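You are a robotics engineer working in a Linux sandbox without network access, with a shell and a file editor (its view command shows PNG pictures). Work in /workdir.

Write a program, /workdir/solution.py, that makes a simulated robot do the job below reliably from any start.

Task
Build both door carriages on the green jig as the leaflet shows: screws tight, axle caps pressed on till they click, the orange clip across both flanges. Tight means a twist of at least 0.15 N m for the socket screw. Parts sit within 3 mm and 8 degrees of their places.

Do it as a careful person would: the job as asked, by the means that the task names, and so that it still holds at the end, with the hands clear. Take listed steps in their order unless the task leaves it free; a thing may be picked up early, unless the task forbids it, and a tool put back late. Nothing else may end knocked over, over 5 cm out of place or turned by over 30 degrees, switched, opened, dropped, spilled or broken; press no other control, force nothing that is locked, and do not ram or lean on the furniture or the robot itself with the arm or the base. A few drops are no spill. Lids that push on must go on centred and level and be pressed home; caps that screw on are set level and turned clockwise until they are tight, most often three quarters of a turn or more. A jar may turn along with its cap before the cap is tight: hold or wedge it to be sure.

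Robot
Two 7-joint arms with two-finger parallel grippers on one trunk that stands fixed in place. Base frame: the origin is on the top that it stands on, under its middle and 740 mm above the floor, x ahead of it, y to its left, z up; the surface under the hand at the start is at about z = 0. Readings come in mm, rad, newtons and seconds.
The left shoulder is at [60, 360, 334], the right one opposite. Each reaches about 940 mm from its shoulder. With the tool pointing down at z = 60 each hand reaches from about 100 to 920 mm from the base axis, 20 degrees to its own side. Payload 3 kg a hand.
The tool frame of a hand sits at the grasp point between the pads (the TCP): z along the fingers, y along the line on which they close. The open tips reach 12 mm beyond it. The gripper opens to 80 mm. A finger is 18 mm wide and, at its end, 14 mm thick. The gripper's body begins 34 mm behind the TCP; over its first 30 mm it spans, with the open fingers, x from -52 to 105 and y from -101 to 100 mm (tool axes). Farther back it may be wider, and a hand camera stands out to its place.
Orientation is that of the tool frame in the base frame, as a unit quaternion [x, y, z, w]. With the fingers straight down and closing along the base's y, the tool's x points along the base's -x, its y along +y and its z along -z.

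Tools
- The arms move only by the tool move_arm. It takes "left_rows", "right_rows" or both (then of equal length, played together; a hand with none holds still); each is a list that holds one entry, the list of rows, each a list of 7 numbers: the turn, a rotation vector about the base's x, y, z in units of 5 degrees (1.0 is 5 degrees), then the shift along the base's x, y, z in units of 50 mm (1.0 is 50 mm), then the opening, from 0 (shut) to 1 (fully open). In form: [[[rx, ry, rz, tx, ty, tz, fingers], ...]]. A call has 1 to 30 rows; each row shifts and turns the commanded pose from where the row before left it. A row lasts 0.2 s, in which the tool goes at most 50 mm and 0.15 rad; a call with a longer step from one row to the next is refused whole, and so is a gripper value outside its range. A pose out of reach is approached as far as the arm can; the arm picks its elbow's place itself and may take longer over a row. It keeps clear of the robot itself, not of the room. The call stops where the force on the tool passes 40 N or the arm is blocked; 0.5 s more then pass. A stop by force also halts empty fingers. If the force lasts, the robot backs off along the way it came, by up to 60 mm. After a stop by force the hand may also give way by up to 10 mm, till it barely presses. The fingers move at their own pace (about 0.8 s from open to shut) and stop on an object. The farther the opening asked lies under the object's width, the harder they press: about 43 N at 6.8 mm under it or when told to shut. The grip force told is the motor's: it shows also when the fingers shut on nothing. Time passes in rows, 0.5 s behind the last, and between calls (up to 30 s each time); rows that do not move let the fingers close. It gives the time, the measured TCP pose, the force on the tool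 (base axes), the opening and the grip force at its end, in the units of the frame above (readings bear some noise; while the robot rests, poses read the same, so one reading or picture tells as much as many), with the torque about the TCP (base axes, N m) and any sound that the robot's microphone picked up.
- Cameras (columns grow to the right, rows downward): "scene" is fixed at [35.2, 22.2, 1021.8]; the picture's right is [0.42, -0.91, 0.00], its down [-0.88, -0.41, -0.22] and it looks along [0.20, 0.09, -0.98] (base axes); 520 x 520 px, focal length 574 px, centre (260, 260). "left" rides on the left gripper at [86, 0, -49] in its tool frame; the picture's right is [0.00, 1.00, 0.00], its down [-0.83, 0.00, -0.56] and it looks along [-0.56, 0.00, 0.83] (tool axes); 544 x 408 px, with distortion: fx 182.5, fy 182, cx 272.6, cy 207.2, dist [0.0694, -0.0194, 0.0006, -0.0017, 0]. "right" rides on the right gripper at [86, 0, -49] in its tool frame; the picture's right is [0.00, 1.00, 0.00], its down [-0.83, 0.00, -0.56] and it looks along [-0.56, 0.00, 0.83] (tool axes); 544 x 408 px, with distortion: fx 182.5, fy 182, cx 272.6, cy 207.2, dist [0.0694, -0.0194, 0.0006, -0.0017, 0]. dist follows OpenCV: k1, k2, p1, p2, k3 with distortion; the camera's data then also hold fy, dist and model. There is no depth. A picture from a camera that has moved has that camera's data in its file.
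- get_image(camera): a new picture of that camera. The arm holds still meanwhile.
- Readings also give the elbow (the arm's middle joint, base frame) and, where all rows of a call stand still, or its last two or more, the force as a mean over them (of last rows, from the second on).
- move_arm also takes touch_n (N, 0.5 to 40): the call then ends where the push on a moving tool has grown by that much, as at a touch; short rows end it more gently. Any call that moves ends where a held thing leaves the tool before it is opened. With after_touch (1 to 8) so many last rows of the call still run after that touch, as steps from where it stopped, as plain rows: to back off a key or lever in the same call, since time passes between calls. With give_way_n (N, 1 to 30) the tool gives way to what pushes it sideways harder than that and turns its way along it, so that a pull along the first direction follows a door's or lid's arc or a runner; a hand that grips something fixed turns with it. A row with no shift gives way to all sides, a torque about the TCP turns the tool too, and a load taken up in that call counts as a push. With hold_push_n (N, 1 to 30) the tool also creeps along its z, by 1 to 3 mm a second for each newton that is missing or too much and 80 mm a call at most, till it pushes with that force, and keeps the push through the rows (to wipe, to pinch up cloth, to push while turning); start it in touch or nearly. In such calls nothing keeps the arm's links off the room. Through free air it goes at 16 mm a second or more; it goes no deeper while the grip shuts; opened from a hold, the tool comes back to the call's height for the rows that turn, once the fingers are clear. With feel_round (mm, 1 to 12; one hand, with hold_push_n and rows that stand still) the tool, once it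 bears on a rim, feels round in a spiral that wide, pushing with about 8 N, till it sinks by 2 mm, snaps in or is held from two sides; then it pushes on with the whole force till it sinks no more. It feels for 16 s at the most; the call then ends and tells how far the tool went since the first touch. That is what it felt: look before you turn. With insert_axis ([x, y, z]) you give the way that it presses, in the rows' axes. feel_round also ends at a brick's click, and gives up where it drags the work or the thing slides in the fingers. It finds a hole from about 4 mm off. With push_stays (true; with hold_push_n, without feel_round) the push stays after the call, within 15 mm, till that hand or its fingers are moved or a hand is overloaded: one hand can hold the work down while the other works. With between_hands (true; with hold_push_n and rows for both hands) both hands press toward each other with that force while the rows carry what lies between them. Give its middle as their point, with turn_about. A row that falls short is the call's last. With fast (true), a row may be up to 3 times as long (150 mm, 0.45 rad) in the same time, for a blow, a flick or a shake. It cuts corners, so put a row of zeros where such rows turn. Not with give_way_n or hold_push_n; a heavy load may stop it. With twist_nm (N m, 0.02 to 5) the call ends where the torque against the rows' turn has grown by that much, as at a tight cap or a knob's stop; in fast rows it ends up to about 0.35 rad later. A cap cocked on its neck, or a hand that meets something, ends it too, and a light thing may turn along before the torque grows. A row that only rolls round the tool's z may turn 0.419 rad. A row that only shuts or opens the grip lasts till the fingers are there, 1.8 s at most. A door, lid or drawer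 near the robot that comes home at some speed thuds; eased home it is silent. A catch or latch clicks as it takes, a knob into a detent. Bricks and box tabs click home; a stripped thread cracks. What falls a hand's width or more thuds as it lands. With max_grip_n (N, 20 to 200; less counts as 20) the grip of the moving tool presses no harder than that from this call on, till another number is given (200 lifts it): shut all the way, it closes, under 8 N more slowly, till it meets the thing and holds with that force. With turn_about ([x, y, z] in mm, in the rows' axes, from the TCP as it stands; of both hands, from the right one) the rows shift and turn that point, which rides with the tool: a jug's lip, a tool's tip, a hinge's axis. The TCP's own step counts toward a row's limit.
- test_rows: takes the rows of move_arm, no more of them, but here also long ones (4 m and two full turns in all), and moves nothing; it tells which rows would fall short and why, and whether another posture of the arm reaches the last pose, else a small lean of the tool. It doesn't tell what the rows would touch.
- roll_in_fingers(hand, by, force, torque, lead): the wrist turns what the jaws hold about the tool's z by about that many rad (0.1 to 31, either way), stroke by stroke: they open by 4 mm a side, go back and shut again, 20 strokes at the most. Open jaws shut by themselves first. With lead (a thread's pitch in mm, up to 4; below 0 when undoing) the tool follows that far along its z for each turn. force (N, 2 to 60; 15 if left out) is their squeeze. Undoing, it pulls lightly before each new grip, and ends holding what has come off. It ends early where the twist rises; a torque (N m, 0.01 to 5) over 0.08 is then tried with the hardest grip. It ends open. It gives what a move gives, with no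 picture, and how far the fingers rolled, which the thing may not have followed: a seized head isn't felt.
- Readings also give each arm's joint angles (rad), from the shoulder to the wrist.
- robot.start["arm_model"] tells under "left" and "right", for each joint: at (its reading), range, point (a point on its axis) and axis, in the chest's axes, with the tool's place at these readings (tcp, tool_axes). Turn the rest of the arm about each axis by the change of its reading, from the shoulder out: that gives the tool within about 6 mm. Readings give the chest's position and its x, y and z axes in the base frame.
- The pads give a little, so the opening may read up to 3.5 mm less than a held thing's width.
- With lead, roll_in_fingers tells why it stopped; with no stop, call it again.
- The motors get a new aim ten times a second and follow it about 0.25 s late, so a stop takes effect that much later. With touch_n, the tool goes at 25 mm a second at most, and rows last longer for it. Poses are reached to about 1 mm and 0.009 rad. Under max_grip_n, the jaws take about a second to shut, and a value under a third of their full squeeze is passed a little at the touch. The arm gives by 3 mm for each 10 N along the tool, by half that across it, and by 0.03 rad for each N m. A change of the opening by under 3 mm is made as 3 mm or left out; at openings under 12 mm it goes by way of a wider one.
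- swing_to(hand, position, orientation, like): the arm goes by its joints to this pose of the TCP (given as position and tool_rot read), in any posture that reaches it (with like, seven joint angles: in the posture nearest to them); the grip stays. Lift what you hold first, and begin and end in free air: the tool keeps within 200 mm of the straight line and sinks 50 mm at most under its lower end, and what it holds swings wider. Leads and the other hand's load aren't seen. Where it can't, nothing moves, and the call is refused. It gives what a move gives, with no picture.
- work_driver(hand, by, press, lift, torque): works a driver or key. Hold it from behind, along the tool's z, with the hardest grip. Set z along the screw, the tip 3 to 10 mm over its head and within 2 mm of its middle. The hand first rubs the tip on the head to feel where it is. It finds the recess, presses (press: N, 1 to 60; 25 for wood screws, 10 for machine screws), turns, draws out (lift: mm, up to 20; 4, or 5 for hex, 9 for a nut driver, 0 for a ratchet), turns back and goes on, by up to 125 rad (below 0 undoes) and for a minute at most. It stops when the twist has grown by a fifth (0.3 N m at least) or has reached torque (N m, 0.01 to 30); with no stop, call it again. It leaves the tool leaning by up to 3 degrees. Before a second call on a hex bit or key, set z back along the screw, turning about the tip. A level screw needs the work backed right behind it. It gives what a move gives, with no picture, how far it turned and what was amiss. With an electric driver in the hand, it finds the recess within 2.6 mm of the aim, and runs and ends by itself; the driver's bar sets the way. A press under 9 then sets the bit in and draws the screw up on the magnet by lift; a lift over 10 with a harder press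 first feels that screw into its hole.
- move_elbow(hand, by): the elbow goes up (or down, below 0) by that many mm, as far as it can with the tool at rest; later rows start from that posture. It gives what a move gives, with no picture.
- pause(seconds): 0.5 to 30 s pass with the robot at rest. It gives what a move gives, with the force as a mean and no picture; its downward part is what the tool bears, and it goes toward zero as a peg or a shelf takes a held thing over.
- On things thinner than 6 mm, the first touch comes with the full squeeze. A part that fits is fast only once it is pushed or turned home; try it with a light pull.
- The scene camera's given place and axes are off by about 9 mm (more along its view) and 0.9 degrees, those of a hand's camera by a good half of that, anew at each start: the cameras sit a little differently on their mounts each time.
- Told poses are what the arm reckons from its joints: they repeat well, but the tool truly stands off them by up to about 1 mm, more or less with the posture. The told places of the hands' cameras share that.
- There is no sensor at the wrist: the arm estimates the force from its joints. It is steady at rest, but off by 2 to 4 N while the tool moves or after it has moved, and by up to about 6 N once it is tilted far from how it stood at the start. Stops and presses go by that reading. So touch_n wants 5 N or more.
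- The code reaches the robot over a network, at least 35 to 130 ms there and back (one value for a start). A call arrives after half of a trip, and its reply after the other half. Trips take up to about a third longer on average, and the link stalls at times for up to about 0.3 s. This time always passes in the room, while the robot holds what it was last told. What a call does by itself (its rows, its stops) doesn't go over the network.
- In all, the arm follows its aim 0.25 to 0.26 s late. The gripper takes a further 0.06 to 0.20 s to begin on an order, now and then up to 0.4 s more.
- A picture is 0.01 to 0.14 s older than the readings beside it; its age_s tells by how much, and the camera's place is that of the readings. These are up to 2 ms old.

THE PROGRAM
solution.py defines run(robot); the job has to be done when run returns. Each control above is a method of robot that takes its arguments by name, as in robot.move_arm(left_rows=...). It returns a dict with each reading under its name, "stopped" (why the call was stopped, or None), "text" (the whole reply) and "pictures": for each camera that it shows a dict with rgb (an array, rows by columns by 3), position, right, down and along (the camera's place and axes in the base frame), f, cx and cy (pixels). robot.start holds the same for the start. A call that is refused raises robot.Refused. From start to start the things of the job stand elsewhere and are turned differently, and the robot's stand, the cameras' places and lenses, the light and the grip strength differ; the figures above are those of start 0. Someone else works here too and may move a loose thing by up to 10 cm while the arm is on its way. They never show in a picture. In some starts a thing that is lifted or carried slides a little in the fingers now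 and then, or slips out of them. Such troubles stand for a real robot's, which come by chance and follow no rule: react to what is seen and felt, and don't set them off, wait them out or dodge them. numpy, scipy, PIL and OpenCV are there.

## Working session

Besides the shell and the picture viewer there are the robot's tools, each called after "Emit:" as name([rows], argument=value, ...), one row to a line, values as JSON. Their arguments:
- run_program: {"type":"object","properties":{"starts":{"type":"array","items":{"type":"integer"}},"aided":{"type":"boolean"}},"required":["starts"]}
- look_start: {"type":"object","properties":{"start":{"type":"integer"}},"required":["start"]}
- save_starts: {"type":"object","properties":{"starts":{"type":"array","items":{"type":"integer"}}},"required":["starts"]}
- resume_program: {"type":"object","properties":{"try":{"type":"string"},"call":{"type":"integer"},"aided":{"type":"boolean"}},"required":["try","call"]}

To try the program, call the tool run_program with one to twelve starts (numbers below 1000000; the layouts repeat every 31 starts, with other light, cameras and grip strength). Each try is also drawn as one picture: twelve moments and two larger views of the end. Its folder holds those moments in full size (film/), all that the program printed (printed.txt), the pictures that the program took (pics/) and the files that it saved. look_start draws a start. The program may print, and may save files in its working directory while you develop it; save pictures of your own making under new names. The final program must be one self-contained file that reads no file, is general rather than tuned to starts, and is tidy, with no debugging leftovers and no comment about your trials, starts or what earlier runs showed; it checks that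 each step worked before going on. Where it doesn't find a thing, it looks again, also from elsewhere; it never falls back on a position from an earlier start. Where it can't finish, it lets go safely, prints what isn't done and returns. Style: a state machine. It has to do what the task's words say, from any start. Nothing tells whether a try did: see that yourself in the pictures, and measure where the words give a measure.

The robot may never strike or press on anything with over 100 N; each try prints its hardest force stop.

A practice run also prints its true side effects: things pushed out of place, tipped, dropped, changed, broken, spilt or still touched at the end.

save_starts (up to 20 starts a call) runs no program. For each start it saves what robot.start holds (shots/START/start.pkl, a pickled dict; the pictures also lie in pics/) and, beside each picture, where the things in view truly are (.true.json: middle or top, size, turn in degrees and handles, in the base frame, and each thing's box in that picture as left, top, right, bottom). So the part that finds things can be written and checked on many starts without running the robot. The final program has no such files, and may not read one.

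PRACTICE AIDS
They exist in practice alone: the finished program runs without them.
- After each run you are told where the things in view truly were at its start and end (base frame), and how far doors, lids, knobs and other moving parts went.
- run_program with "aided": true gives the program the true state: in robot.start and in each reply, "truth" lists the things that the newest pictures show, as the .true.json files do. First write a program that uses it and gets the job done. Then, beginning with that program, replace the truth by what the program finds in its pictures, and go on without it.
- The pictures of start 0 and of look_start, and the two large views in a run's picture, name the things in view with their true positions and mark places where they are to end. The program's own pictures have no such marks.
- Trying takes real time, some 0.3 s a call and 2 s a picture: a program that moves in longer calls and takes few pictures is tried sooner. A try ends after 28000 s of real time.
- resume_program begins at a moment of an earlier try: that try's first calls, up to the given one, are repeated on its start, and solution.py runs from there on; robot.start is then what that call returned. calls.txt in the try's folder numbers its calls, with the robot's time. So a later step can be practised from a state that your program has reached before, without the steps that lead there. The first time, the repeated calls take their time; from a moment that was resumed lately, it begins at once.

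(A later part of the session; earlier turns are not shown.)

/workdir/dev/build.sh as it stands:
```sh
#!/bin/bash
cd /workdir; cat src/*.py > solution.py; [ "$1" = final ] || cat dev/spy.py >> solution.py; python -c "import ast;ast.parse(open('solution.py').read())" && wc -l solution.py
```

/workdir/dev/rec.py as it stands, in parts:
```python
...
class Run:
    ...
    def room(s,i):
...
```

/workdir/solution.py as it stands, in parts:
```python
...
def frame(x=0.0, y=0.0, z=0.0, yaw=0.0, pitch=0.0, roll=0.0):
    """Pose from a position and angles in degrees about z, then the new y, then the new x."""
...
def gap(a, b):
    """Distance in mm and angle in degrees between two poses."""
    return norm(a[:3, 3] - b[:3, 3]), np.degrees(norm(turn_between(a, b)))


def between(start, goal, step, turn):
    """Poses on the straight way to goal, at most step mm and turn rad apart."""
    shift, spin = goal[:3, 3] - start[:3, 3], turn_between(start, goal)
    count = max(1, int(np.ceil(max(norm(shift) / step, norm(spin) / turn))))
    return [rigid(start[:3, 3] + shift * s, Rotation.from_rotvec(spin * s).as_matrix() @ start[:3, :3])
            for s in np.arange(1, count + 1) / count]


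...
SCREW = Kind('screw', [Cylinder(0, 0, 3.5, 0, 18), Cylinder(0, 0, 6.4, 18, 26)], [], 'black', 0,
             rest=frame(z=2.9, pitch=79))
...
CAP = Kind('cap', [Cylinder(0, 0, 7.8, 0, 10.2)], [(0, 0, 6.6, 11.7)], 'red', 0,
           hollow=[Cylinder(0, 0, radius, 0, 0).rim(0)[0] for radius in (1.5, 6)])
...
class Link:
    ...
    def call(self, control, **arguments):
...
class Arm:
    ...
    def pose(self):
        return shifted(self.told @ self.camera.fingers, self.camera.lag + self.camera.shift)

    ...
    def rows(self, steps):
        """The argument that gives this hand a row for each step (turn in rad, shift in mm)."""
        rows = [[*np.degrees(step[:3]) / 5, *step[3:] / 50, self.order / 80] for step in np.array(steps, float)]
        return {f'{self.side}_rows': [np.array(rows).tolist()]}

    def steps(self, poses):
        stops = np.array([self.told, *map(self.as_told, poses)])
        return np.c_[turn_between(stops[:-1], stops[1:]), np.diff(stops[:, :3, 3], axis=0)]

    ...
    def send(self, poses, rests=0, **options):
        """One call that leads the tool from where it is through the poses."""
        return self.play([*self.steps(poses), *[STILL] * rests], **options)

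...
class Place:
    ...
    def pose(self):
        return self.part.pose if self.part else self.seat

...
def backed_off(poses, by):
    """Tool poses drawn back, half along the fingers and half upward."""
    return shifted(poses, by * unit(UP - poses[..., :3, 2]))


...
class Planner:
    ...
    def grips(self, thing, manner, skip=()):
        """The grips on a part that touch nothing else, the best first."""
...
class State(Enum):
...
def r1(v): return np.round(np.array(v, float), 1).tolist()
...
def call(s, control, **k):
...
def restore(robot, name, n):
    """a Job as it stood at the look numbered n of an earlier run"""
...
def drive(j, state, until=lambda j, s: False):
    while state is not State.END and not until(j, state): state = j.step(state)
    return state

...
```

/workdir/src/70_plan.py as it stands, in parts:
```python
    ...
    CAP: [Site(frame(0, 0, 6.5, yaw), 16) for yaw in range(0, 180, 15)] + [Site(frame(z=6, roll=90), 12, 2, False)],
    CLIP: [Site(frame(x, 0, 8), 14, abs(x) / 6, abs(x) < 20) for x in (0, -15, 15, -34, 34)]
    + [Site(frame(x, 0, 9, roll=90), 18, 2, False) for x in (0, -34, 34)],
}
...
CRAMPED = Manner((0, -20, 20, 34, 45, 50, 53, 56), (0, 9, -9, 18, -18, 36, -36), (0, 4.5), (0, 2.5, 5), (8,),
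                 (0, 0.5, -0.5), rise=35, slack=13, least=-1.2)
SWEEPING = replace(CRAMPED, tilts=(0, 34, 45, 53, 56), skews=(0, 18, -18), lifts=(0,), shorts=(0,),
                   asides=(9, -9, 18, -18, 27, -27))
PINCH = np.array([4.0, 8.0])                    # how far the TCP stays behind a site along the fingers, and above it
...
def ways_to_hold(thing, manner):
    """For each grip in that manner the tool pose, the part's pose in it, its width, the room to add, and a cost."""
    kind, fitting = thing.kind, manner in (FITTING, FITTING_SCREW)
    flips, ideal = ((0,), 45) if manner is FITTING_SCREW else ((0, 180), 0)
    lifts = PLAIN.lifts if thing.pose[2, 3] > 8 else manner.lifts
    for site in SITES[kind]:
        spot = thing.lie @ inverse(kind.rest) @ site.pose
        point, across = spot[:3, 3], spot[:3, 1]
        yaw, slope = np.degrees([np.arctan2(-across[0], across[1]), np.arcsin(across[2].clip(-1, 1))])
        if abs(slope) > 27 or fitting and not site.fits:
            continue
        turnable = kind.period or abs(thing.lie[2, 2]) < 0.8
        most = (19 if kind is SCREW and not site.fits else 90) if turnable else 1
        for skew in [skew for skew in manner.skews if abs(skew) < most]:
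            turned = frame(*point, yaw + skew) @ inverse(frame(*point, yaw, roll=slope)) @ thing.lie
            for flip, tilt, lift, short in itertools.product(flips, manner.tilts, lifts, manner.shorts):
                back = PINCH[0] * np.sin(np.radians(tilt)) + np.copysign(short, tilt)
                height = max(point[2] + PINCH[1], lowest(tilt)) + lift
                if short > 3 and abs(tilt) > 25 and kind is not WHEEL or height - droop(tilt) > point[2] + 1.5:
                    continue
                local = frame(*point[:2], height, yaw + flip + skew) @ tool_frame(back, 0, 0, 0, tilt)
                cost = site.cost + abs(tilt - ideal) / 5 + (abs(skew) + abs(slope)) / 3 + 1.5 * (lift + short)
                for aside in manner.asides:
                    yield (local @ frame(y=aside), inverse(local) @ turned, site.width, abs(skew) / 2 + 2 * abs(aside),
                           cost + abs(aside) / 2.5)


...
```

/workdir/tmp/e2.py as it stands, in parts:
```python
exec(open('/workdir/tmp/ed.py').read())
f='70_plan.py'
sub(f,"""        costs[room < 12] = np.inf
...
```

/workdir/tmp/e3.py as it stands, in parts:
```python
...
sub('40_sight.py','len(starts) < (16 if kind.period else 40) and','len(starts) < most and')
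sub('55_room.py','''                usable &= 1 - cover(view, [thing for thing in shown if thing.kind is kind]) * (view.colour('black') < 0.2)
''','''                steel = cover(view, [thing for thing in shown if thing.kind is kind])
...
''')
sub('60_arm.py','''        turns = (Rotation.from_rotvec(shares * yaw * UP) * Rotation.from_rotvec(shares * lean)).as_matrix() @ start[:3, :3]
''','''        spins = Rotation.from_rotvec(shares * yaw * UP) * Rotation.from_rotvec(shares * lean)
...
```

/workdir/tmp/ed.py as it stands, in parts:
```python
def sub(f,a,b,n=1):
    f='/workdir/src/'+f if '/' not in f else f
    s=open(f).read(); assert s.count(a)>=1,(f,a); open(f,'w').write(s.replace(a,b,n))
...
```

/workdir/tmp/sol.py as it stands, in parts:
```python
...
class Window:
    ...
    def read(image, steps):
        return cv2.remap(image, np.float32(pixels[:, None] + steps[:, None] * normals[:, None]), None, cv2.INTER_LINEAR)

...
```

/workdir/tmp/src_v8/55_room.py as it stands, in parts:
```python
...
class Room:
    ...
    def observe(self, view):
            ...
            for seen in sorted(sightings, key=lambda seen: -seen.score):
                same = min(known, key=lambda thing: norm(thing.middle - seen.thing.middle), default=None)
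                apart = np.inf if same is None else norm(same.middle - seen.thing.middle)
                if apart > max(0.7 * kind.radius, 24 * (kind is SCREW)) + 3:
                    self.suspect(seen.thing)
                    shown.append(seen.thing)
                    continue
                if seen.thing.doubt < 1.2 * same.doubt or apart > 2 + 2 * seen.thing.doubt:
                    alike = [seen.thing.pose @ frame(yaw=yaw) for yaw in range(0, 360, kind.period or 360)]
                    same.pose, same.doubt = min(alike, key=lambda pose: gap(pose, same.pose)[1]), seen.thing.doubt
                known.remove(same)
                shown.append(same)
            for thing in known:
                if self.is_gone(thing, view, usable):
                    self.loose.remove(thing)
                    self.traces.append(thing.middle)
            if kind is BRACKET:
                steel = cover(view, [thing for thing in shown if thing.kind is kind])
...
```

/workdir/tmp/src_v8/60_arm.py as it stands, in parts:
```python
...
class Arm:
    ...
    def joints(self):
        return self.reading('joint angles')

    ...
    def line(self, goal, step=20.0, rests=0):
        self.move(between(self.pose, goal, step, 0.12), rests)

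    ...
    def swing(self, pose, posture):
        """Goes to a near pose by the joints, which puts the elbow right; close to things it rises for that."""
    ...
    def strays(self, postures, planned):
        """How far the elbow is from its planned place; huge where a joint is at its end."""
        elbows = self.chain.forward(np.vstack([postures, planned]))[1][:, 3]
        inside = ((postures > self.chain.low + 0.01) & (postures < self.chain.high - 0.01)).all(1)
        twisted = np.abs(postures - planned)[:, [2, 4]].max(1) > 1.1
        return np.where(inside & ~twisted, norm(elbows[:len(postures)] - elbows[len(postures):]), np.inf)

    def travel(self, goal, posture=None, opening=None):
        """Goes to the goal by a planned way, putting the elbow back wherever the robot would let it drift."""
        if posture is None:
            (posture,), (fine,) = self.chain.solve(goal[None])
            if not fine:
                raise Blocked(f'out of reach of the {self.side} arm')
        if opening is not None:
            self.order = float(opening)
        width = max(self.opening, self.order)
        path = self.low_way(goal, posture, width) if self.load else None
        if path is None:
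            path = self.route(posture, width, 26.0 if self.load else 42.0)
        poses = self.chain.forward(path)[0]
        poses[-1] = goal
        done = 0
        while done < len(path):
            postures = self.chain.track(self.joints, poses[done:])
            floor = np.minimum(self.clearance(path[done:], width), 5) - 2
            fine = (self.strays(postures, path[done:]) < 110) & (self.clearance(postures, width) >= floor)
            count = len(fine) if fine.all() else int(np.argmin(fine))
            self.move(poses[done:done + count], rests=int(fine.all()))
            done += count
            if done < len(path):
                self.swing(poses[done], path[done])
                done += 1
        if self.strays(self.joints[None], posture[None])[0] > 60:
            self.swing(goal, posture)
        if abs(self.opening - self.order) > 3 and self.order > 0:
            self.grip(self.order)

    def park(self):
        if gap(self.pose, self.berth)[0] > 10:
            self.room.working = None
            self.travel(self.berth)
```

```bash
cd /workdir; python - <<'E'
exec(open('/workdir/tmp/ed.py').read())
sub('70_plan.py',"""SWEEPING = replace(CRAMPED, tilts=(0, 34, 45, 53, 56), skews=(0, 18, -18), lifts=(0,), shorts=(0,),
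                   asides=(9, -9, 18, -18, 27, -27))""","""SWEEPING = replace(CRAMPED, tilts=(0, -18, -25, 34, 45, 53, 56), skews=(0, 18, -18), lifts=(0,), shorts=(0, 4, 7),
                   asides=(9, -9, 18, -18, 28, -28))""")
sub('70_plan.py',"for x in (0, -15, 15, -34, 34)]\n","for x in (0, -15, 15, -34, 34, -43, 43)]\n")
sub('70_plan.py',"short > 3 and abs(tilt) > 25 and","short > 3 and tilt > 25 and")
E
grep -n "short > 3" src/70_plan.py; python tmp/p4.py | cut -c1-170
```

```text
176:                if short > 3 and tilt > 25 and kind is not WHEEL or height - droop(tilt) > point[2] + 1.5:
[('cap', array([ 173.9, -312. ,    5.1]), np.float64(-0.0031347145161951507)), ('clip', array([81.4, 10.6,  8.8]), np.float64(74.54372191759606)), ('leaflet', array([567.
cramped 34 1.0
    right cost 15.4 op 24.0 yaw 75 tilt 50 at [ 174.7 -309.1   16.3] held [-10.5  -0.   12.8] true -12.7 7.9
    right cost 17.3 op 24.0 yaw 75 tilt 50 at [ 174.7 -309.1   16.3] held [-10.5  -0.   12.8] true -12.7 7.9
    right cost 17.5 op 24.0 yaw 75 tilt 53 at [ 174.7 -308.9   16. ] held [-10.9   0.   12.2] true -10.7 10.6
    right cost 17.7 op 24.0 yaw 75 tilt 50 at [ 174.7 -309.1   16.3] held [-10.5  -0.   12.8] true -12.7 7.9
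  best true
    left cost 28.1 op 24.0 yaw -150 tilt -20 at [ 179.4 -308.8   20.7] held [ 1.1  0.  21.6] true -1.7 11.0 [33]
    left cost 21.4 op 24.0 yaw -150 tilt -20 at [ 179.4 -308.8   16.2] held [-0.4  0.  17.4] true -2.6 10.1 [14]
    left cost 25.9 op 24.0 yaw -150 tilt -20 at [ 177.3 -310.1   20.7] held [ 3.4 -0.  20.8] true -4.2 8.5 [28]
    left cost 19.1 op 24.0 yaw -150 tilt -20 at [ 177.3 -310.1   16.2] held [ 1.9 -0.  16.6] true -5.1 7.6 [6]
    right cost 22.2 op 24.0 yaw 75 tilt 56 at [ 175.4 -306.4   18.9] held [-12.5  -0.   15.4] true -5.8 16.3 [17]
    right cost 24.1 op 24.0 yaw 75 tilt 56 at [ 175.4 -306.4   18.9] held [-12.5  -0.   15.4] true -5.8 16.3 [23]
    right cost 24.4 op 24.0 yaw 75 tilt 56 at [ 175.4 -306.4   18.9] held [-12.5  -0.   15.4] true -5.8 16.3 [25]
    right cost 25.3 op 24.0 yaw 75 tilt 53 at [ 175.4 -306.5   20.5] held [-13.   -0.   16.9] true -7.4 14.0 [27]
sweep 27 2.0
    left cost 19.3 op 42.0 yaw -150 tilt -25 at [ 170.9 -303.4   16.5] held [ 5.4  0.  15.7] true -1.1 13.0
    left cost 22.8 op 60.0 yaw -150 tilt -25 at [ 166.4 -295.6   16.5] held [ 5.4  0.  15.7] true -1.5 12.6
    left cost 25.1 op 42.0 yaw -150 tilt -18 at [ 173.9 -301.6   16.1] held [-0.   0.  16.9] true -5.8 6.3
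    left cost 25.3 op 42.0 yaw -150 tilt -25 at [ 174.3 -301.4   16.5] held [ 1.8 -0.  17.4] true 2.8 16.9
  best true
    left cost 37.1 op 80.0 yaw -165 tilt -25 at [ 175.1 -282.7   16.5] held [-0.9  0.  18.6] true 7.2 21.3 [26]
    left cost 29.8 op 42.0 yaw -150 tilt -25 at [ 176.9 -299.9   16.5] held [-0.9 -0.  18.6] true 5.8 19.9 [12]
    left cost 37.0 op 80.0 yaw -150 tilt -25 at [ 167.4 -283.4   16.5] held [-0.9 -0.  18.6] true 5.7 19.8 [25]
    left cost 33.2 op 60.0 yaw -150 tilt -25 at [ 172.4 -292.1   16.5] held [-0.9 -0.  18.6] true 5.4 19.5 [21]
    left cost 32.6 op 80.0 yaw -165 tilt -25 at [ 172.2 -283.5   16.5] held [ 1.8  0.  17.4] true 4.3 18.3 [20]
    left cost 25.3 op 42.0 yaw -150 tilt -25 at [ 174.3 -301.4   16.5] held [ 1.8 -0.  17.4] true 2.8 16.9 [3]
    left cost 32.6 op 80.0 yaw -150 tilt -25 at [ 164.8 -284.9   16.5] held [ 1.8 -0.  17.4] true 2.8 16.9 [19]
    left cost 28.7 op 60.0 yaw -150 tilt -25 at [ 169.8 -293.6   16.5] held [ 1.8 -0.  17.4] true 2.4 16.5 [11]
sweep2 17 0.9
    left cost 18.4 op 42.0 yaw -150 tilt -24 at [ 170.8 -303.4   16.5] held [ 5.2  0.  15.7] true -2.3 11.5
    left cost 21.9 op 60.0 yaw -150 tilt -24 at [ 166.3 -295.6   16.5] held [ 5.2  0.  15.7] true -2.7 11.1
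    left cost 24.0 op 42.0 yaw -150 tilt -24 at [ 174.3 -301.4   16.5] held [ 1.6  0.  17.3] true 1.6 15.4
    left cost 25.1 op 42.0 yaw -150 tilt -18 at [ 173.9 -301.6   16.1] held [-0.   0.  16.9] true -5.8 6.3
  best true
    left cost 31.4 op 80.0 yaw -165 tilt -24 at [ 172.1 -283.5   16.5] held [ 1.6  0.  17.3] true 3.1 16.8 [13]
    left cost 24.0 op 42.0 yaw -150 tilt -24 at [ 174.3 -301.4   16.5] held [ 1.6  0.  17.3] true 1.6 15.4 [2]
    left cost 31.3 op 80.0 yaw -150 tilt -24 at [ 164.8 -284.9   16.5] held [ 1.6  0.  17.3] true 1.5 15.4 [12]
    left cost 27.5 op 60.0 yaw -150 tilt -24 at [ 169.8 -293.6   16.5] held [ 1.6  0.  17.3] true 1.2 15.0 [8]
    left cost 25.4 op 80.0 yaw -165 tilt -24 at [ 168.2 -284.5   16.5] held [ 5.2 -0.  15.7] true -0.8 13.0 [4]
    left cost 18.4 op 42.0 yaw -150 tilt -24 at [ 170.8 -303.4   16.5] held [ 5.2  0.  15.7] true -2.3 11.5 [0]
    left cost 25.4 op 80.0 yaw -150 tilt -24 at [ 161.3 -286.9   16.5] held [ 5.2  0.  15.7] true -2.4 11.5 [5]
    left cost 21.9 op 60.0 yaw -150 tilt -24 at [ 166.3 -295.6   16.5] held [ 5.2  0.  15.7] true -2.7 11.1 [1]
shoves 0
clip 0
clip 0
clip 21
    right cost 29.7 op 26.5 yaw 66 tilt 56 at [94.2 55.  18.9] held [10.2  0.  49. ] true 288.7 309.9
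    right cost 29.8 op 22.0 yaw 75 tilt 56 at [94.4 57.6 18.9] held [11.6  0.  51.1] true 292.0 313.9
    right cost 31.6 op 26.5 yaw 66 tilt 56 at [94.2 55.  18.9] held [10.2  0.  49. ] true 288.7 309.9
    left cost 31.6 op 26.5 yaw 66 tilt 56 at [94.2 55.  18.9] held [10.2  0.  49. ] true 288.7 309.9
clip 45
    right cost 23.2 op 40.0 yaw -105 tilt -25 at [101.9  51.2  16.5] held [-33.5   0.   33.9] true 278.3 292.4
    right cost 25.1 op 40.0 yaw -105 tilt -25 at [101.9  51.2  16.5] held [-33.5   0.   33.9] true 278.3 292.4
    right cost 26.2 op 40.0 yaw -105 tilt -25 at [84.6 56.  16.5] held [-33.5   0.   33.9] true 280.7 294.8
    right cost 28.6 op 40.0 yaw -105 tilt -25 at [103.   55.1  16.5] held [-37.1   0.   35.5] true 282.2 296.2
clip shoves 0 3840
```

```bash
cd /workdir; python - <<'E'
exec(open('/workdir/tmp/ed.py').read())
sub('70_plan.py',"short > 3 and tilt > 25 and","short > 3 and abs(tilt) > 25 and")
E
cat > tmp/x10.py <<'E'

def _run(robot):
    j = restore(robot, '053_start57', 706); t = time.time()
    drive(j, State.CHOOSE, lambda j, s: time.time() - t > 900)
E
dev/build.sh; cat tmp/x10.py >> solution.py
```

```text
2587 solution.py
```

Emit:
resume_program(try="053_start57", call=706, aided=true)

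```text
start 57: the program ran to its end; ended at 1282 s after 683 calls; force stops 0; side effects: none; picture: runs/057_start57/film.png
truly, at the start (base frame, mm): roller bracket middle [410.0, 195.0, 13.0], turned -165.0 degrees; anti-jump block middle [419.0, -59.0, 11.0], turned -120.0 degrees; door wheel middle [472.0, 419.0, 6.0], turned -108.0 degrees; roller bracket middle [316.0, 384.0, 13.0], turned 54.0 degrees; anti-jump block middle [339.0, -214.0, 11.0], turned -10.0 degrees; door wheel middle [468.0, 333.0, 6.0], turned -37.0 degrees; door wheel middle [344.0, 568.0, 6.0], turned -104.0 degrees; pair clip middle [81.0, 11.0, 9.0], turned 74.0 degrees; socket screw middle [293.0, -58.0, 24.0], turned -86.0 degrees; axle cap middle [131.0, 10.0, 6.0], turned 134.0 degrees; axle cap middle [270.0, -172.0, 6.0], turned -26.0 degrees; socket screw middle [368.0, -443.0, 5.0], turned -74.0 degrees; axle cap middle [173.0, -311.0, 6.0], turned 84.0 degrees; axle cap middle [143.0, -67.0, 6.0], turned 92.0 degrees; leaflet middle [592.0, 6.0, 133.0], turned -91.0 degrees; hex key middle [275.0, -435.0, 54.0], turned -79.0 degrees
truly, at the end (base frame, mm): roller bracket middle [267.0, 105.0, 31.0], turned -90.0 degrees; anti-jump block middle [274.0, 105.0, 33.0], turned -90.0 degrees; door wheel middle [282.0, -83.0, 30.0], turned 126.0 degrees; door wheel middle [282.0, -8.0, 30.0], turned -35.0 degrees; roller bracket middle [266.0, -45.0, 31.0], turned -90.0 degrees; anti-jump block middle [274.0, -45.0, 33.0], turned -91.0 degrees; door wheel middle [282.0, 68.0, 30.0], turned -74.0 degrees; door wheel middle [282.0, 142.0, 30.0], turned -137.0 degrees; pair clip middle [330.0, 292.0, 9.0], turned -61.0 degrees; axle cap middle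 [282.0, 142.0, 43.0], turned 103.0 degrees; axle cap middle [282.0, -8.0, 43.0], turned -12.0 degrees; socket screw middle [260.0, -45.0, 31.0], turned -40.0 degrees; axle cap middle [173.0, -311.0, 6.0], turned 84.0 degrees; axle cap middle [282.0, 68.0, 43.0], turned 47.0 degrees; hex key middle [275.0, -435.0, 54.0], turned -79.0 degrees; screw holder middle [266.0, -386.0, 16.0], turned -79.0 degrees
clock 1274 real 956 cpu 81 calls 1387 stage 1 search 0 inspect 5 shove 0 approach 6
#789 PICK cap: the fingers met something on their way to the cap
#871 APPROACH cap: swing_to was refused: it found no way there; nothing moved
#982 CHOOSE cap: no way to take a cap
#1140 CHOOSE cap: no way to take a cap
#1222 APPROACH cap: swing_to was refused: it found no way there; nothing moved
#1325 CHOOSE cap: no way to take a cap
```

```bash
cd /workdir; grep -v "test .*fall short" runs/057_start57/log.txt | cut -c1-230 | head -150
```

```text
== CHOOSE cap on the right axle of the right bracket #706
== INSPECT cap on the right axle of the right bracket #706
      #707 912.9 move_ r n=13  at [224.2, -282.0, 52.8] F[-0.2, -1.1, 1.0] op 80.0  
      #708 look r [0]
      #709 915.6 move_ r n=10  at [175.1, -221.2, 78.4] F[1.4, -2.3, 0.2] op 80.0  
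      #710 look r [1]
      #711 920.5 move_ r n=20  at [226.7, -364.8, 143.1] F[0.8, 0.3, 0.6] op 80.0  
      #712 923.0 swing r n=0  at [228.7, -373.0, 146.3] F[0.5, -1.7, 3.3] op 80.0  
      #713 924.8 move_ r n=6  at [231.0, -410.0, 133.4] F[1.5, -0.6, 2.2] op 80.0  
      #714 look r [2]
    locate cap [173.5, -311.3, 4.4] tilt 1 out 0.87 sup 0.78 shown 1.00 TRUE d=[-0.5, 0.3, 1.6] yaw=84.0 tilt=0
== CHOOSE cap on the right axle of the right bracket #714
  grip clip [81.4, 10.6, 8.8] right direct=False yaw -105 tilt -25 shove False astray False at [44.7, -9.0, 16.5] w 14 op 40.0 cost 23.2 cpu 14.7
== APPROACH cap on the right axle of the right bracket #718
      #720 947.4 move_ r n=28  at [303.8, -144.7, 113.8] F[-0.1, -3.6, 0.9] op 40.0  
      #721 951.4 move_ r n=17  at [104.3, 59.4, 75.7] F[1.2, -0.8, -0.4] op 40.0  
      #722 952.3 move_ r n=2  at [104.6, 59.4, 105.7] F[1.0, -0.9, -2.6] op 40.0  
      #723 954.4 swing r n=0  at [103.9, 59.2, 80.0] F[0.9, -2.2, 0.3] op 40.0  
      #724 955.4 move_ r n=2  at [104.5, 59.2, 50.4] F[-0.2, -1.8, 0.1] op 40.0  
      #725 test every row is in reach
      #726 look r [3]
    refit clip ['ON_TOP'] moved [-0.0, -0.1, 0.0] turn [-0.0, 0.0, 0.0] sup 0.46 out 0.72 fill 0.86 -> [81.2, 11.1, 8.9] 74.4 TRUE d=[-0.2, -0.1, 0.1] yaw=74.0 tilt=0
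== PICK cap on the right axle of the right bracket #726
      #727 956.7 move_ r n=2  at [103.1, 56.6, 40.1] F[2.0, -3.1, 1.3] op 40.0  
      #728 957.6 move_ r n=2  at [104.0, 57.2, 40.1] F[0.1, -1.7, 0.6] op 40.0  
      #729 958.6 move_ r n=2  at [102.9, 57.9, 39.1] F[1.5, -2.9, -0.1] op 40.0  
      #730 960.4 move_ r n=6 {'touch_n': 9} at [102.7, 51.6, 16.4] F[-1.2, -0.9, 0.2] op 40.0  
      #731 961.5 move_ r n=1  at [102.9, 51.6, 16.3] F[-0.2, -2.1, -0.9] op 13.6  
      #732 look r [4]
    refit clip ['GRIPPED'] moved [-0.3, -0.2, -0.0] turn [0.0, -0.0, -0.3] sup 0.47 out 0.51 fill 0.37 -> [90.4, 8.2, 8.9] 74.2 TRUE d=[-0.4, -1.2, 0.1] yaw=73.0 tilt=0
      #733 962.8 move_ r n=3  at [103.8, 56.3, 38.2] F[0.8, -3.1, -1.1] op 13.6  
== STAGE cap on the right axle of the right bracket #733
      #734 look r [5]
    refit clip ['STEADY'] moved [-0.1, 0.0, 0.2] turn [0.0, -0.0, 0.0] sup 0.34 out 0.40 fill 0.42 -> [91.3, 12.9, 30.8] 74.1 TRUE d=[-0.3, -0.9, 0.2] yaw=73.0 tilt=0
    refit clip ['SLID'] moved [-0.0, 0.0, -2.1] turn [0.0, -0.0, 0.0] sup 0.36 out 0.41 fill 0.94 -> [91.4, 12.9, 28.5] 74.1 TRUE d=[-0.4, -0.9, 2.5] yaw=73.0 tilt=0
      #735 969.9 move_ r n=28  at [257.7, 235.5, 35.7] F[-0.1, -1.3, 1.1] op 13.6  
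      #736 972.8 move_ r n=12  at [354.5, 247.8, 41.2] F[1.3, -0.1, -0.6] op 13.6  
      #737 973.6 move_ r n=1  at [354.6, 249.7, 28.4] F[0.3, -0.5, 0.2] op 13.6  
      #738 975.6 move_ r n=7 {'touch_n': 6} at [351.9, 252.2, 16.3] F[0.8, 0.2, 0.9] op 13.6  
      #739 976.5 move_ r n=1  at [351.9, 252.1, 16.2] F[0.8, 0.2, 1.1] op 26.4  
      #740 977.9 move_ r n=4  at [356.3, 244.4, 55.0] F[2.0, 0.2, -0.8] op 26.4  
== CHOOSE cap on the right axle of the right bracket #740
      #759 test every row is in reach
  grip cap [173.5, -311.3, 5.1] right direct=False yaw 74 tilt 56 shove False astray False at [-4.1, 4.1, 19.0] w 16 op 24.0 cost 22.4 cpu 4.5
== APPROACH cap on the right axle of the right bracket #759
      #760 test every row is in reach
      #761 988.7 move_ r n=22  at [179.2, -289.9, 50.0] F[1.0, -0.6, 1.8] op 23.6  
      #762 test every row is in reach
      #763 look r [6]
    refit cap ['ON_TOP'] moved [-0.0, 0.0, 0.0] turn [0.0, 0.0, -0.1] sup 0.80 out 0.89 fill 1.00 -> [173.3, -311.2, 5.1] -0.3 TRUE d=[-0.3, 0.2, 0.9] yaw=84.0 tilt=0
== CHOOSE cap on the right axle of the right bracket #763
      #781 test every row is in reach
  grip cap [173.3, -311.2, 5.1] right direct=False yaw 75 tilt 56 shove False astray False at [1.5, 5.6, 19.0] w 16 op 24.0 cost 21.8 cpu 4.1
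== APPROACH cap on the right axle of the right bracket #781
      #782 test every row is in reach
      #783 996.9 move_ r n=9  at [179.4, -289.5, 50.1] F[0.9, -3.6, -0.5] op 23.6  
      #784 test every row is in reach
      #785 look r [7]
    refit cap ['ON_TOP'] moved [-0.0, -0.0, 0.0] turn [0.0, 0.0, 0.0] sup 0.81 out 0.90 fill 1.00 -> [173.2, -311.4, 5.1] -0.1 TRUE d=[-0.2, 0.4, 0.9] yaw=84.0 tilt=0
== PICK cap on the right axle of the right bracket #785
      #786 998.2 move_ r n=2  at [177.1, -294.8, 39.9] F[0.8, -1.7, 1.4] op 23.6  
      #787 999.1 move_ r n=2  at [178.4, -294.3, 39.7] F[0.2, -1.1, 0.9] op 23.6  
      #788 1000.1 move_ r n=2  at [177.3, -294.6, 40.8] F[2.0, -3.0, 0.8] op 23.6  
      #789 1001.1 move_ r n=7 {'touch_n': 9} at [177.6, -295.7, 38.7] F[1.0, -2.4, 0.8] op 23.6  
  !! TROUBLE the fingers met something on their way to the cap
== RECOVER cap on the right axle of the right bracket #789
      #790 1002.6 move_ r n=5  at [183.3, -273.1, 83.0] F[-0.2, -0.9, -0.3] op 23.6  
== CHOOSE cap on the right axle of the right bracket #790
== INSPECT cap on the right axle of the right bracket #790
      #791 1006.1 move_ r n=14  at [224.0, -281.4, 52.4] F[1.5, -1.2, 0.5] op 80.0  
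      #792 look r [8]
      #793 1008.9 move_ r n=10  at [173.8, -220.0, 79.0] F[0.5, -1.6, -0.5] op 80.0  
      #794 look r [9]
      #795 1013.9 move_ r n=21  at [227.8, -373.6, 146.3] F[-0.3, -0.5, 0.7] op 80.0  
      #796 1016.5 swing r n=0  at [229.2, -381.3, 149.5] F[0.5, -2.1, 1.7] op 80.0  
      #797 1018.1 move_ r n=5  at [229.6, -410.1, 133.4] F[1.7, -0.9, 1.7] op 80.0  
      #798 look r [10]
    locate cap [173.4, -311.4, 4.3] tilt 1 out 0.87 sup 0.79 shown 1.00 TRUE d=[-0.4, 0.4, 1.7] yaw=84.0 tilt=0
== CHOOSE cap on the right axle of the right bracket #798
  grip cap [173.4, -311.4, 5.1] left direct=False yaw -166 tilt -25 shove False astray False at [-28.6, -6.5, 16.5] w 16 op 80.0 cost 37.1 cpu 4.7
== APPROACH cap on the right axle of the right bracket #867
      #868 1031.0 move_ r n=9  at [245.9, -654.0, 269.8] F[1.9, -1.2, -0.1] op 80.0  
      #870 1038.2 move_ l n=28  at [575.9, -31.7, 360.2] F[2.4, -3.4, 2.3] op 80.0  
      #871 1042.5 move_ l n=15  at [182.8, -281.9, 50.7] F[0.0, 0.4, -1.1] op 80.0  
      REFUSED swing_to was refused: it found no way there; nothing moved
  !! TROUBLE swing_to was refused: it found no way there; nothing moved
== RECOVER cap on the right axle of the right bracket #871
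      #872 1044.2 move_ l n=5  at [194.1, -278.7, 99.4] F[0.7, -1.3, -0.1] op 80.0  
== CHOOSE cap on the right axle of the right bracket #872
  !! TROUBLE no way to take a cap
== RECOVER cap on the right axle of the right bracket #982
== CHOOSE cap on the right axle of the right bracket #982
== INSPECT cap on the right axle of the right bracket #982
      #983 1066.7 move_ l n=28  at [595.4, -194.1, 602.3] F[1.8, -3.0, 3.0] op 80.0  
      #984 1072.9 move_ l n=28  at [333.8, -341.8, 198.2] F[-1.0, -2.1, 1.5] op 80.0  
      #985 1074.6 move_ l n=6  at [224.4, -280.9, 53.4] F[-0.3, -2.4, -2.6] op 80.0  
      #986 1075.6 move_ l n=2  at [224.6, -280.6, 83.3] F[0.4, -2.4, -0.7] op 80.0  
      #987 1077.1 swing l n=0  at [224.7, -281.5, 83.5] F[-0.8, -1.9, -1.7] op 80.0  
      #988 1078.1 move_ l n=2  at [225.0, -281.7, 53.3] F[-0.2, -0.3, 0.5] op 80.0  
      #989 look l [11]
      #990 1084.8 move_ l n=28  at [539.5, -144.3, 682.6] F[2.1, -3.8, 3.8] op 80.0  
      #991 1091.0 move_ l n=28  at [315.7, -306.9, 347.1] F[1.6, -3.0, 3.0] op 80.0  
      #992 1093.0 move_ l n=7  at [208.8, -251.6, 162.9] F[-1.0, -0.3, 0.3] op 80.0  
      #993 look l [12]
      #994 1099.4 move_ l n=28  at [432.7, 545.4, 293.6] F[1.6, -1.2, 2.9] op 80.0  
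      #995 1101.4 swing l n=0  at [412.2, 565.6, 294.2] F[-1.2, -1.3, 1.6] op 80.0  
      #996 1103.8 move_ l n=9  at [245.4, 655.1, 270.8] F[-0.4, -0.5, 0.8] op 80.0  
      #997 1106.2 move_ r n=9  at [230.2, -409.2, 133.4] F[1.5, -0.4, 1.3] op 80.0  
      #998 look r [13]
    locate cap [173.9, -311.6, 5.0] tilt 7 out 0.84 sup 0.73 shown 1.00 TRUE d=[-0.9, 0.6, 1.0] yaw=84.0 tilt=0
== CHOOSE cap on the right axle of the right bracket #998
  grip cap [173.9, -311.6, 5.1] left direct=False yaw -158 tilt -25 shove False astray False at [8.7, 18.0, 16.5] w 16 op 60.0 cost 33.2 cpu 4.4
== APPROACH cap on the right axle of the right bracket #1039
      #1040 1117.0 move_ r n=9  at [245.5, -654.4, 269.8] F[0.9, -0.9, 1.8] op 80.0  
      #1042 1123.7 move_ l n=28  at [577.9, -37.2, 364.8] F[-0.5, -2.4, 4.9] op 60.0  
      #1043 1127.2 move_ l n=15  at [183.1, -288.4, 50.5] F[-1.7, -1.5, -0.9] op 60.0  
      #1044 1128.5 swing l n=0  at [183.8, -288.7, 50.9] F[-0.5, -0.1, -1.1] op 60.0  
      #1045 test every row is in reach
      #1046 look l [14]
    refit cap ['ON_TOP'] moved [0.0, 0.0, -0.0] turn [0.0, 0.0, 0.0] sup 0.60 out 0.85 fill 1.00 -> [173.7, -311.6, 5.1] 0.0 TRUE d=[-0.7, 0.6, 0.9] yaw=84.0 tilt=0
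== CHOOSE cap on the right axle of the right bracket #1046
  !! TROUBLE no way to take a cap
== RECOVER cap on the right axle of the right bracket #1140
      #1141 1145.7 move_ l n=5  at [193.2, -284.4, 99.6] F[-0.7, -3.4, 0.0] op 60.0  
== CHOOSE cap on the right axle of the right bracket #1141
== INSPECT cap on the right axle of the right bracket #1141
      #1142 1152.3 move_ l n=28  at [591.0, -186.6, 635.0] F[1.8, -2.4, 4.4] op 80.0  
      #1143 1158.4 move_ l n=28  at [312.8, -333.4, 167.0] F[-0.6, -2.8, -0.8] op 80.0  
      #1144 1160.0 move_ l n=5  at [224.7, -280.8, 53.2] F[0.9, 0.1, -1.9] op 80.0  
      #1145 look l [15]
      #1146 1166.7 move_ l n=28  at [535.1, -153.0, 699.7] F[3.3, -3.9, 4.1] op 80.0  
      #1147 1172.9 move_ l n=28  at [280.0, -296.5, 281.9] F[0.7, -1.3, 1.6] op 80.0  
      #1148 1174.5 move_ l n=5  at [209.2, -252.3, 163.1] F[0.8, -1.5, 0.3] op 80.0  
      #1149 look l [16]
      #1150 1180.9 move_ l n=28  at [451.7, 523.1, 293.8] F[0.5, -1.2, 0.9] op 80.0  
      #1151 1183.1 move_ l n=8  at [270.6, 648.4, 295.1] F[-0.1, -0.3, 1.8] op 80.0  
      #1152 1184.8 swing l n=0  at [245.4, 655.3, 294.9] F[0.4, -1.0, 1.8] op 80.0  
      #1153 1185.8 move_ l n=2  at [245.7, 655.2, 270.3] F[-0.4, -1.1, 2.3] op 80.0  
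      #1154 1188.2 move_ r n=9  at [231.0, -410.2, 133.3] F[1.0, -3.4, 1.4] op 80.0  
      #1155 look r [17]
    locate cap [174.1, -311.5, 5.0] tilt 3 out 0.85 sup 0.76 shown 1.00 TRUE d=[-1.1, 0.5, 1.0] yaw=84.0 tilt=0
== CHOOSE cap on the right axle of the right bracket #1155
  grip cap [174.1, -311.5, 5.1] left direct=False yaw -164 tilt -25 shove False astray False at [-25.6, 12.7, 16.5] w 16 op 80.0 cost 32.6 cpu 4.3
== APPROACH cap on the right axle of the right bracket #1218
      #1219 1200.3 move_ r n=9  at [245.9, -654.3, 270.2] F[1.7, -2.7, -1.3] op 80.0  
      #1221 1206.8 move_ l n=28  at [573.9, -35.2, 360.0] F[1.9, -4.0, 3.3] op 80.0  
      #1222 1210.4 move_ l n=15  at [179.6, -280.1, 50.8] F[-1.0, -1.6, -3.2] op 80.0  
      REFUSED swing_to was refused: it found no way there; nothing moved
  !! TROUBLE swing_to was refused: it found no way there; nothing moved
== RECOVER cap on the right axle of the right bracket #1222
```

```bash
cd /workdir; sed -n 780,795p runs/057_start57/calls.txt | cut -c1-300; cat > tmp/x11.py <<'E'

def _run(robot):
    j = restore(robot, '057_start57', 785); CTX['n'] = 788; arm = j.arms[0]; j.room.working = arm; arm.order = 24
    cap = [t for t in j.room.loose if t.kind is CAP][0]
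    G = [g for g in j.planner.grips(cap, CRAMPED) if g.arm is arm]
    g = min(G, key=lambda g: gap(backed_off(g.pose, 24), arm.pose)[0] + gap(g.pose, arm.pose)[1])
    print(r1(g.pose[:3, 3]), gap(backed_off(g.pose, 24), arm.pose), r1(arm.joints))
    poses = between(arm.pose, g.pose, 4, 0.1)
    print(j.link.call('test_rows', **arm.rows(arm.steps(poses)))['text'])
    print(j.link.call('test_rows', **arm.rows(arm.steps(poses[-1:])))['text'])
    arm.send(poses, touch_n=9); print([l for l in CTX['text'].split('\n') if not l.startswith(('left', 'chest'))])
    arm.send(between(arm.pose, g.pose, 4, 0.1)); print([l for l in CTX['text'].split('\n') if not l.startswith(('left', 'chest'))])
E
dev/build.sh; cat tmp/x11.py >> solution.py
```

```text
780 994.3 s test_rows
781 994.4 s test_rows
782 994.5 s test_rows
783 996.9 s move_arm
784 996.9 s test_rows
785 997.0 s get_image
786 998.2 s move_arm
787 999.1 s move_arm
788 1000.1 s move_arm
789 1001.1 s move_arm
790 1002.6 s move_arm
791 1006.1 s move_arm
792 1006.2 s get_image
793 1008.9 s move_arm
794 1008.9 s get_image
795 1013.9 s move_arm
2587 solution.py
```

Emit:
resume_program(try="057_start57", call=788)

```text
start 57: the program ran to its end; ended at 1003 s after 4 calls; force stops 0; side effects: none; picture: runs/058_start57/film.png
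truly, at the start (base frame, mm): roller bracket middle [410.0, 195.0, 13.0], turned -165.0 degrees; anti-jump block middle [419.0, -59.0, 11.0], turned -120.0 degrees; door wheel middle [472.0, 419.0, 6.0], turned -108.0 degrees; roller bracket middle [316.0, 384.0, 13.0], turned 54.0 degrees; anti-jump block middle [339.0, -214.0, 11.0], turned -10.0 degrees; door wheel middle [468.0, 333.0, 6.0], turned -37.0 degrees; door wheel middle [344.0, 568.0, 6.0], turned -104.0 degrees; pair clip middle [81.0, 11.0, 9.0], turned 74.0 degrees; socket screw middle [293.0, -58.0, 24.0], turned -86.0 degrees; axle cap middle [131.0, 10.0, 6.0], turned 134.0 degrees; axle cap middle [270.0, -172.0, 6.0], turned -26.0 degrees; socket screw middle [368.0, -443.0, 5.0], turned -74.0 degrees; axle cap middle [173.0, -311.0, 6.0], turned 84.0 degrees; axle cap middle [143.0, -67.0, 6.0], turned 92.0 degrees; leaflet middle [592.0, 6.0, 133.0], turned -91.0 degrees; hex key middle [275.0, -435.0, 54.0], turned -79.0 degrees
truly, at the end (base frame, mm): roller bracket middle [267.0, 105.0, 31.0], turned -90.0 degrees; anti-jump block middle [274.0, 105.0, 33.0], turned -90.0 degrees; door wheel middle [282.0, -8.0, 30.0], turned -35.0 degrees; roller bracket middle [266.0, -45.0, 31.0], turned -90.0 degrees; anti-jump block middle [274.0, -45.0, 33.0], turned -91.0 degrees; door wheel middle [282.0, 68.0, 30.0], turned -74.0 degrees; door wheel middle [282.0, 142.0, 30.0], turned -137.0 degrees; pair clip middle [330.0, 292.0, 9.0], turned -61.0 degrees; axle cap middle [282.0, 142.0, 43.0], turned 103.0 degrees; axle cap middle [282.0, -8.0, 43.0], turned -12.0 degrees; socket screw middle [260.0, -45.0, 31.0], turned -40.0 degrees; axle cap middle [173.0, -311.0, 6.0], turned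 84.0 degrees; axle cap middle [282.0, 68.0, 43.0], turned 47.0 degrees; screw holder middle [266.0, -386.0, 16.0], turned -79.0 degrees; hex key middle [275.0, -435.0, 54.0], turned -79.0 degrees
[174.9, -305.5, 19.0] (np.float64(0.6991227539926588), np.float64(0.31587603593945457)) [1.5, 0.3, -0.5, 2.9, -0.2, 0.9, -0.1]
right hand would fall short: row 2, 3, 4, 5, 6, 7 (row 2: the arm would meet the robot's body; short by 3.0 mm and 0.0 rad; no clear posture reaches the last pose from here; it does with the tool turned by [-0.244, 0.07, 0.0] rad about the base axes)
right hand would fall short: row 1 (row 1: the arm would meet the robot's body; short by 23.0 mm and 0.0 rad; no clear posture reaches the last pose from here; it does with the tool turned by [-0.244, 0.07, 0.0] rad about the base axes)
['clock: 1002.4', 'right_position: [177.5, -295.7, 38.8]', 'right_tool_rot: [-0.535, 0.703, -0.287, -0.372]', 'right_wrist_force: [0.7, -2.6, 0.0]', 'right_wrist_torque: [0.38, -0.13, 0.25]', 'right_opening: 23.6', 'right_finger_force: 0.0', 'right_joint angles: [1.459, 0.323, -0.471, 2.908, -0.211, 0.888, -0.15]', 'right_elbow: [115.8, -195.0, 610.0]', "right hand out of reach, approached as far as the arm can: row 2 (row 2: the arm would meet the robot's body; short by 3.0 mm and 0.0 rad)", "right joints allow a turn about the tool's z of: [0.175, 0.0]", 'stops so far: 1, the hardest at 40 N']
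['clock: 1003.1', 'right_position: [177.5, -295.7, 38.8]', 'right_tool_rot: [-0.535, 0.703, -0.287, -0.372]', 'right_wrist_force: [0.7, -2.8, 0.1]', 'right_wrist_torque: [0.39, -0.13, 0.24]', 'right_opening: 23.6', 'right_finger_force: 0.1', 'right_joint angles: [1.459, 0.323, -0.471, 2.908, -0.211, 0.888, -0.15]', 'right_elbow: [116.0, -195.1, 611.1]', "right hand out of reach, approached as far as the arm can: row 1 (row 1: the arm would meet the robot's body; short by 4.0 mm and 0.0 rad)", "right joints allow a turn about the tool's z of: [0.175, 0.0]", 'stops so far: 1, the hardest at 40 N']
clock 1003 real 6 cpu 2 calls 792 stage 0 search 0 inspect 0 shove 0 approach 0
```

```bash
cd /workdir; python - <<'E'
exec(open('/workdir/tmp/ed.py').read())
sub('60_arm.py',"""        if self.strays(self.joints[None], posture[None])[0] > 60:
            self.swing(goal, posture)
""","""        try:
            if self.strays(self.joints[None], posture[None])[0] > 60:
                self.swing(goal, posture)
        except Bumped:
            raise
        except Blocked:
            self.line(goal)                     # the posture that the rows led to is clear as well
""")
sub('55_room.py',"""                    alike = [seen.thing.pose @ frame(yaw=yaw) for yaw in range(0, 360, kind.period or 360)]
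""","""                    period = kind.period or (360 if kind is SCREW else 1)
                    alike = [seen.thing.pose @ frame(yaw=yaw) for yaw in range(0, 360, period)]
""")
E
grep -n "def settled" -A22 src/40_sight.py; dev/build.sh; cat tmp/x10.py >> solution.py
```

```text
306:def settled(thing, right=False):
307-    """A part with the way that it lies worked out: in its usual way on the table (or taken to fall so), or astray."""
308-    kind, pose = thing.kind, thing.pose
309-    if kind is WHEEL and pose[2, 2] < 0:
310-        pose = pose @ frame(z=kind.size[2], roll=180)
311-    if not kind.period:
312-        pose = pose @ frame(yaw=np.degrees(np.arctan2(-pose[2, 1], -pose[2, 0])))
313-    floor = max(thing.skin[:, 2].min(), 0)
314-    if right or floor < 3 and pose[2, :3] @ kind.rest[2, :3] > np.cos(np.radians(12 if kind.radius < 20 else 4)):
315-        usual = frame(yaw=heading(pose @ inverse(kind.rest))) @ kind.rest
316-        return Thing(kind, shifted(usual, (thing.middle - carry(usual, kind.middle)) * [1, 1, 0]), 0.5)
317-    return Thing(kind, pose, astray=shifted(pose, [*-thing.middle[:2], -floor]))
2593 solution.py
```

Emit:
resume_program(try="053_start57", call=706, aided=true)

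```text
start 57: the program ran to its end; ended at 1067 s after 110 calls; force stops 0; side effects: none; picture: runs/059_start57/film.png
truly, at the start (base frame, mm): roller bracket middle [410.0, 195.0, 13.0], turned -165.0 degrees; anti-jump block middle [419.0, -59.0, 11.0], turned -120.0 degrees; door wheel middle [472.0, 419.0, 6.0], turned -108.0 degrees; roller bracket middle [316.0, 384.0, 13.0], turned 54.0 degrees; anti-jump block middle [339.0, -214.0, 11.0], turned -10.0 degrees; door wheel middle [468.0, 333.0, 6.0], turned -37.0 degrees; door wheel middle [344.0, 568.0, 6.0], turned -104.0 degrees; pair clip middle [81.0, 11.0, 9.0], turned 74.0 degrees; socket screw middle [293.0, -58.0, 24.0], turned -86.0 degrees; axle cap middle [131.0, 10.0, 6.0], turned 134.0 degrees; axle cap middle [270.0, -172.0, 6.0], turned -26.0 degrees; socket screw middle [368.0, -443.0, 5.0], turned -74.0 degrees; axle cap middle [173.0, -311.0, 6.0], turned 84.0 degrees; axle cap middle [143.0, -67.0, 6.0], turned 92.0 degrees; leaflet middle [592.0, 6.0, 133.0], turned -91.0 degrees; hex key middle [275.0, -435.0, 54.0], turned -79.0 degrees
truly, at the end (base frame, mm): roller bracket middle [267.0, 105.0, 31.0], turned -90.0 degrees; anti-jump block middle [274.0, 105.0, 33.0], turned -90.0 degrees; door wheel middle [282.0, -83.0, 30.0], turned 126.0 degrees; door wheel middle [282.0, -8.0, 30.0], turned -35.0 degrees; roller bracket middle [267.0, -45.0, 31.0], turned -90.0 degrees; anti-jump block middle [274.0, -45.0, 33.0], turned -91.0 degrees; door wheel middle [282.0, 68.0, 30.0], turned -74.0 degrees; door wheel middle [282.0, 142.0, 30.0], turned -137.0 degrees; pair clip middle [236.0, 30.0, 42.0], turned -90.0 degrees; axle cap middle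 [282.0, 142.0, 43.0], turned 103.0 degrees; axle cap middle [282.0, -9.0, 43.0], turned -12.0 degrees; socket screw middle [260.0, -45.0, 31.0], turned -41.0 degrees; axle cap middle [282.0, -83.0, 43.0], turned 84.0 degrees; axle cap middle [282.0, 68.0, 43.0], turned 47.0 degrees; hex key middle [275.0, -435.0, 54.0], turned -79.0 degrees; screw holder middle [266.0, -386.0, 16.0], turned -79.0 degrees
Both carriages are built.
clock 1067 real 389 cpu 26 calls 816 stage 2 search 0 inspect 1 shove 0 approach 4
```

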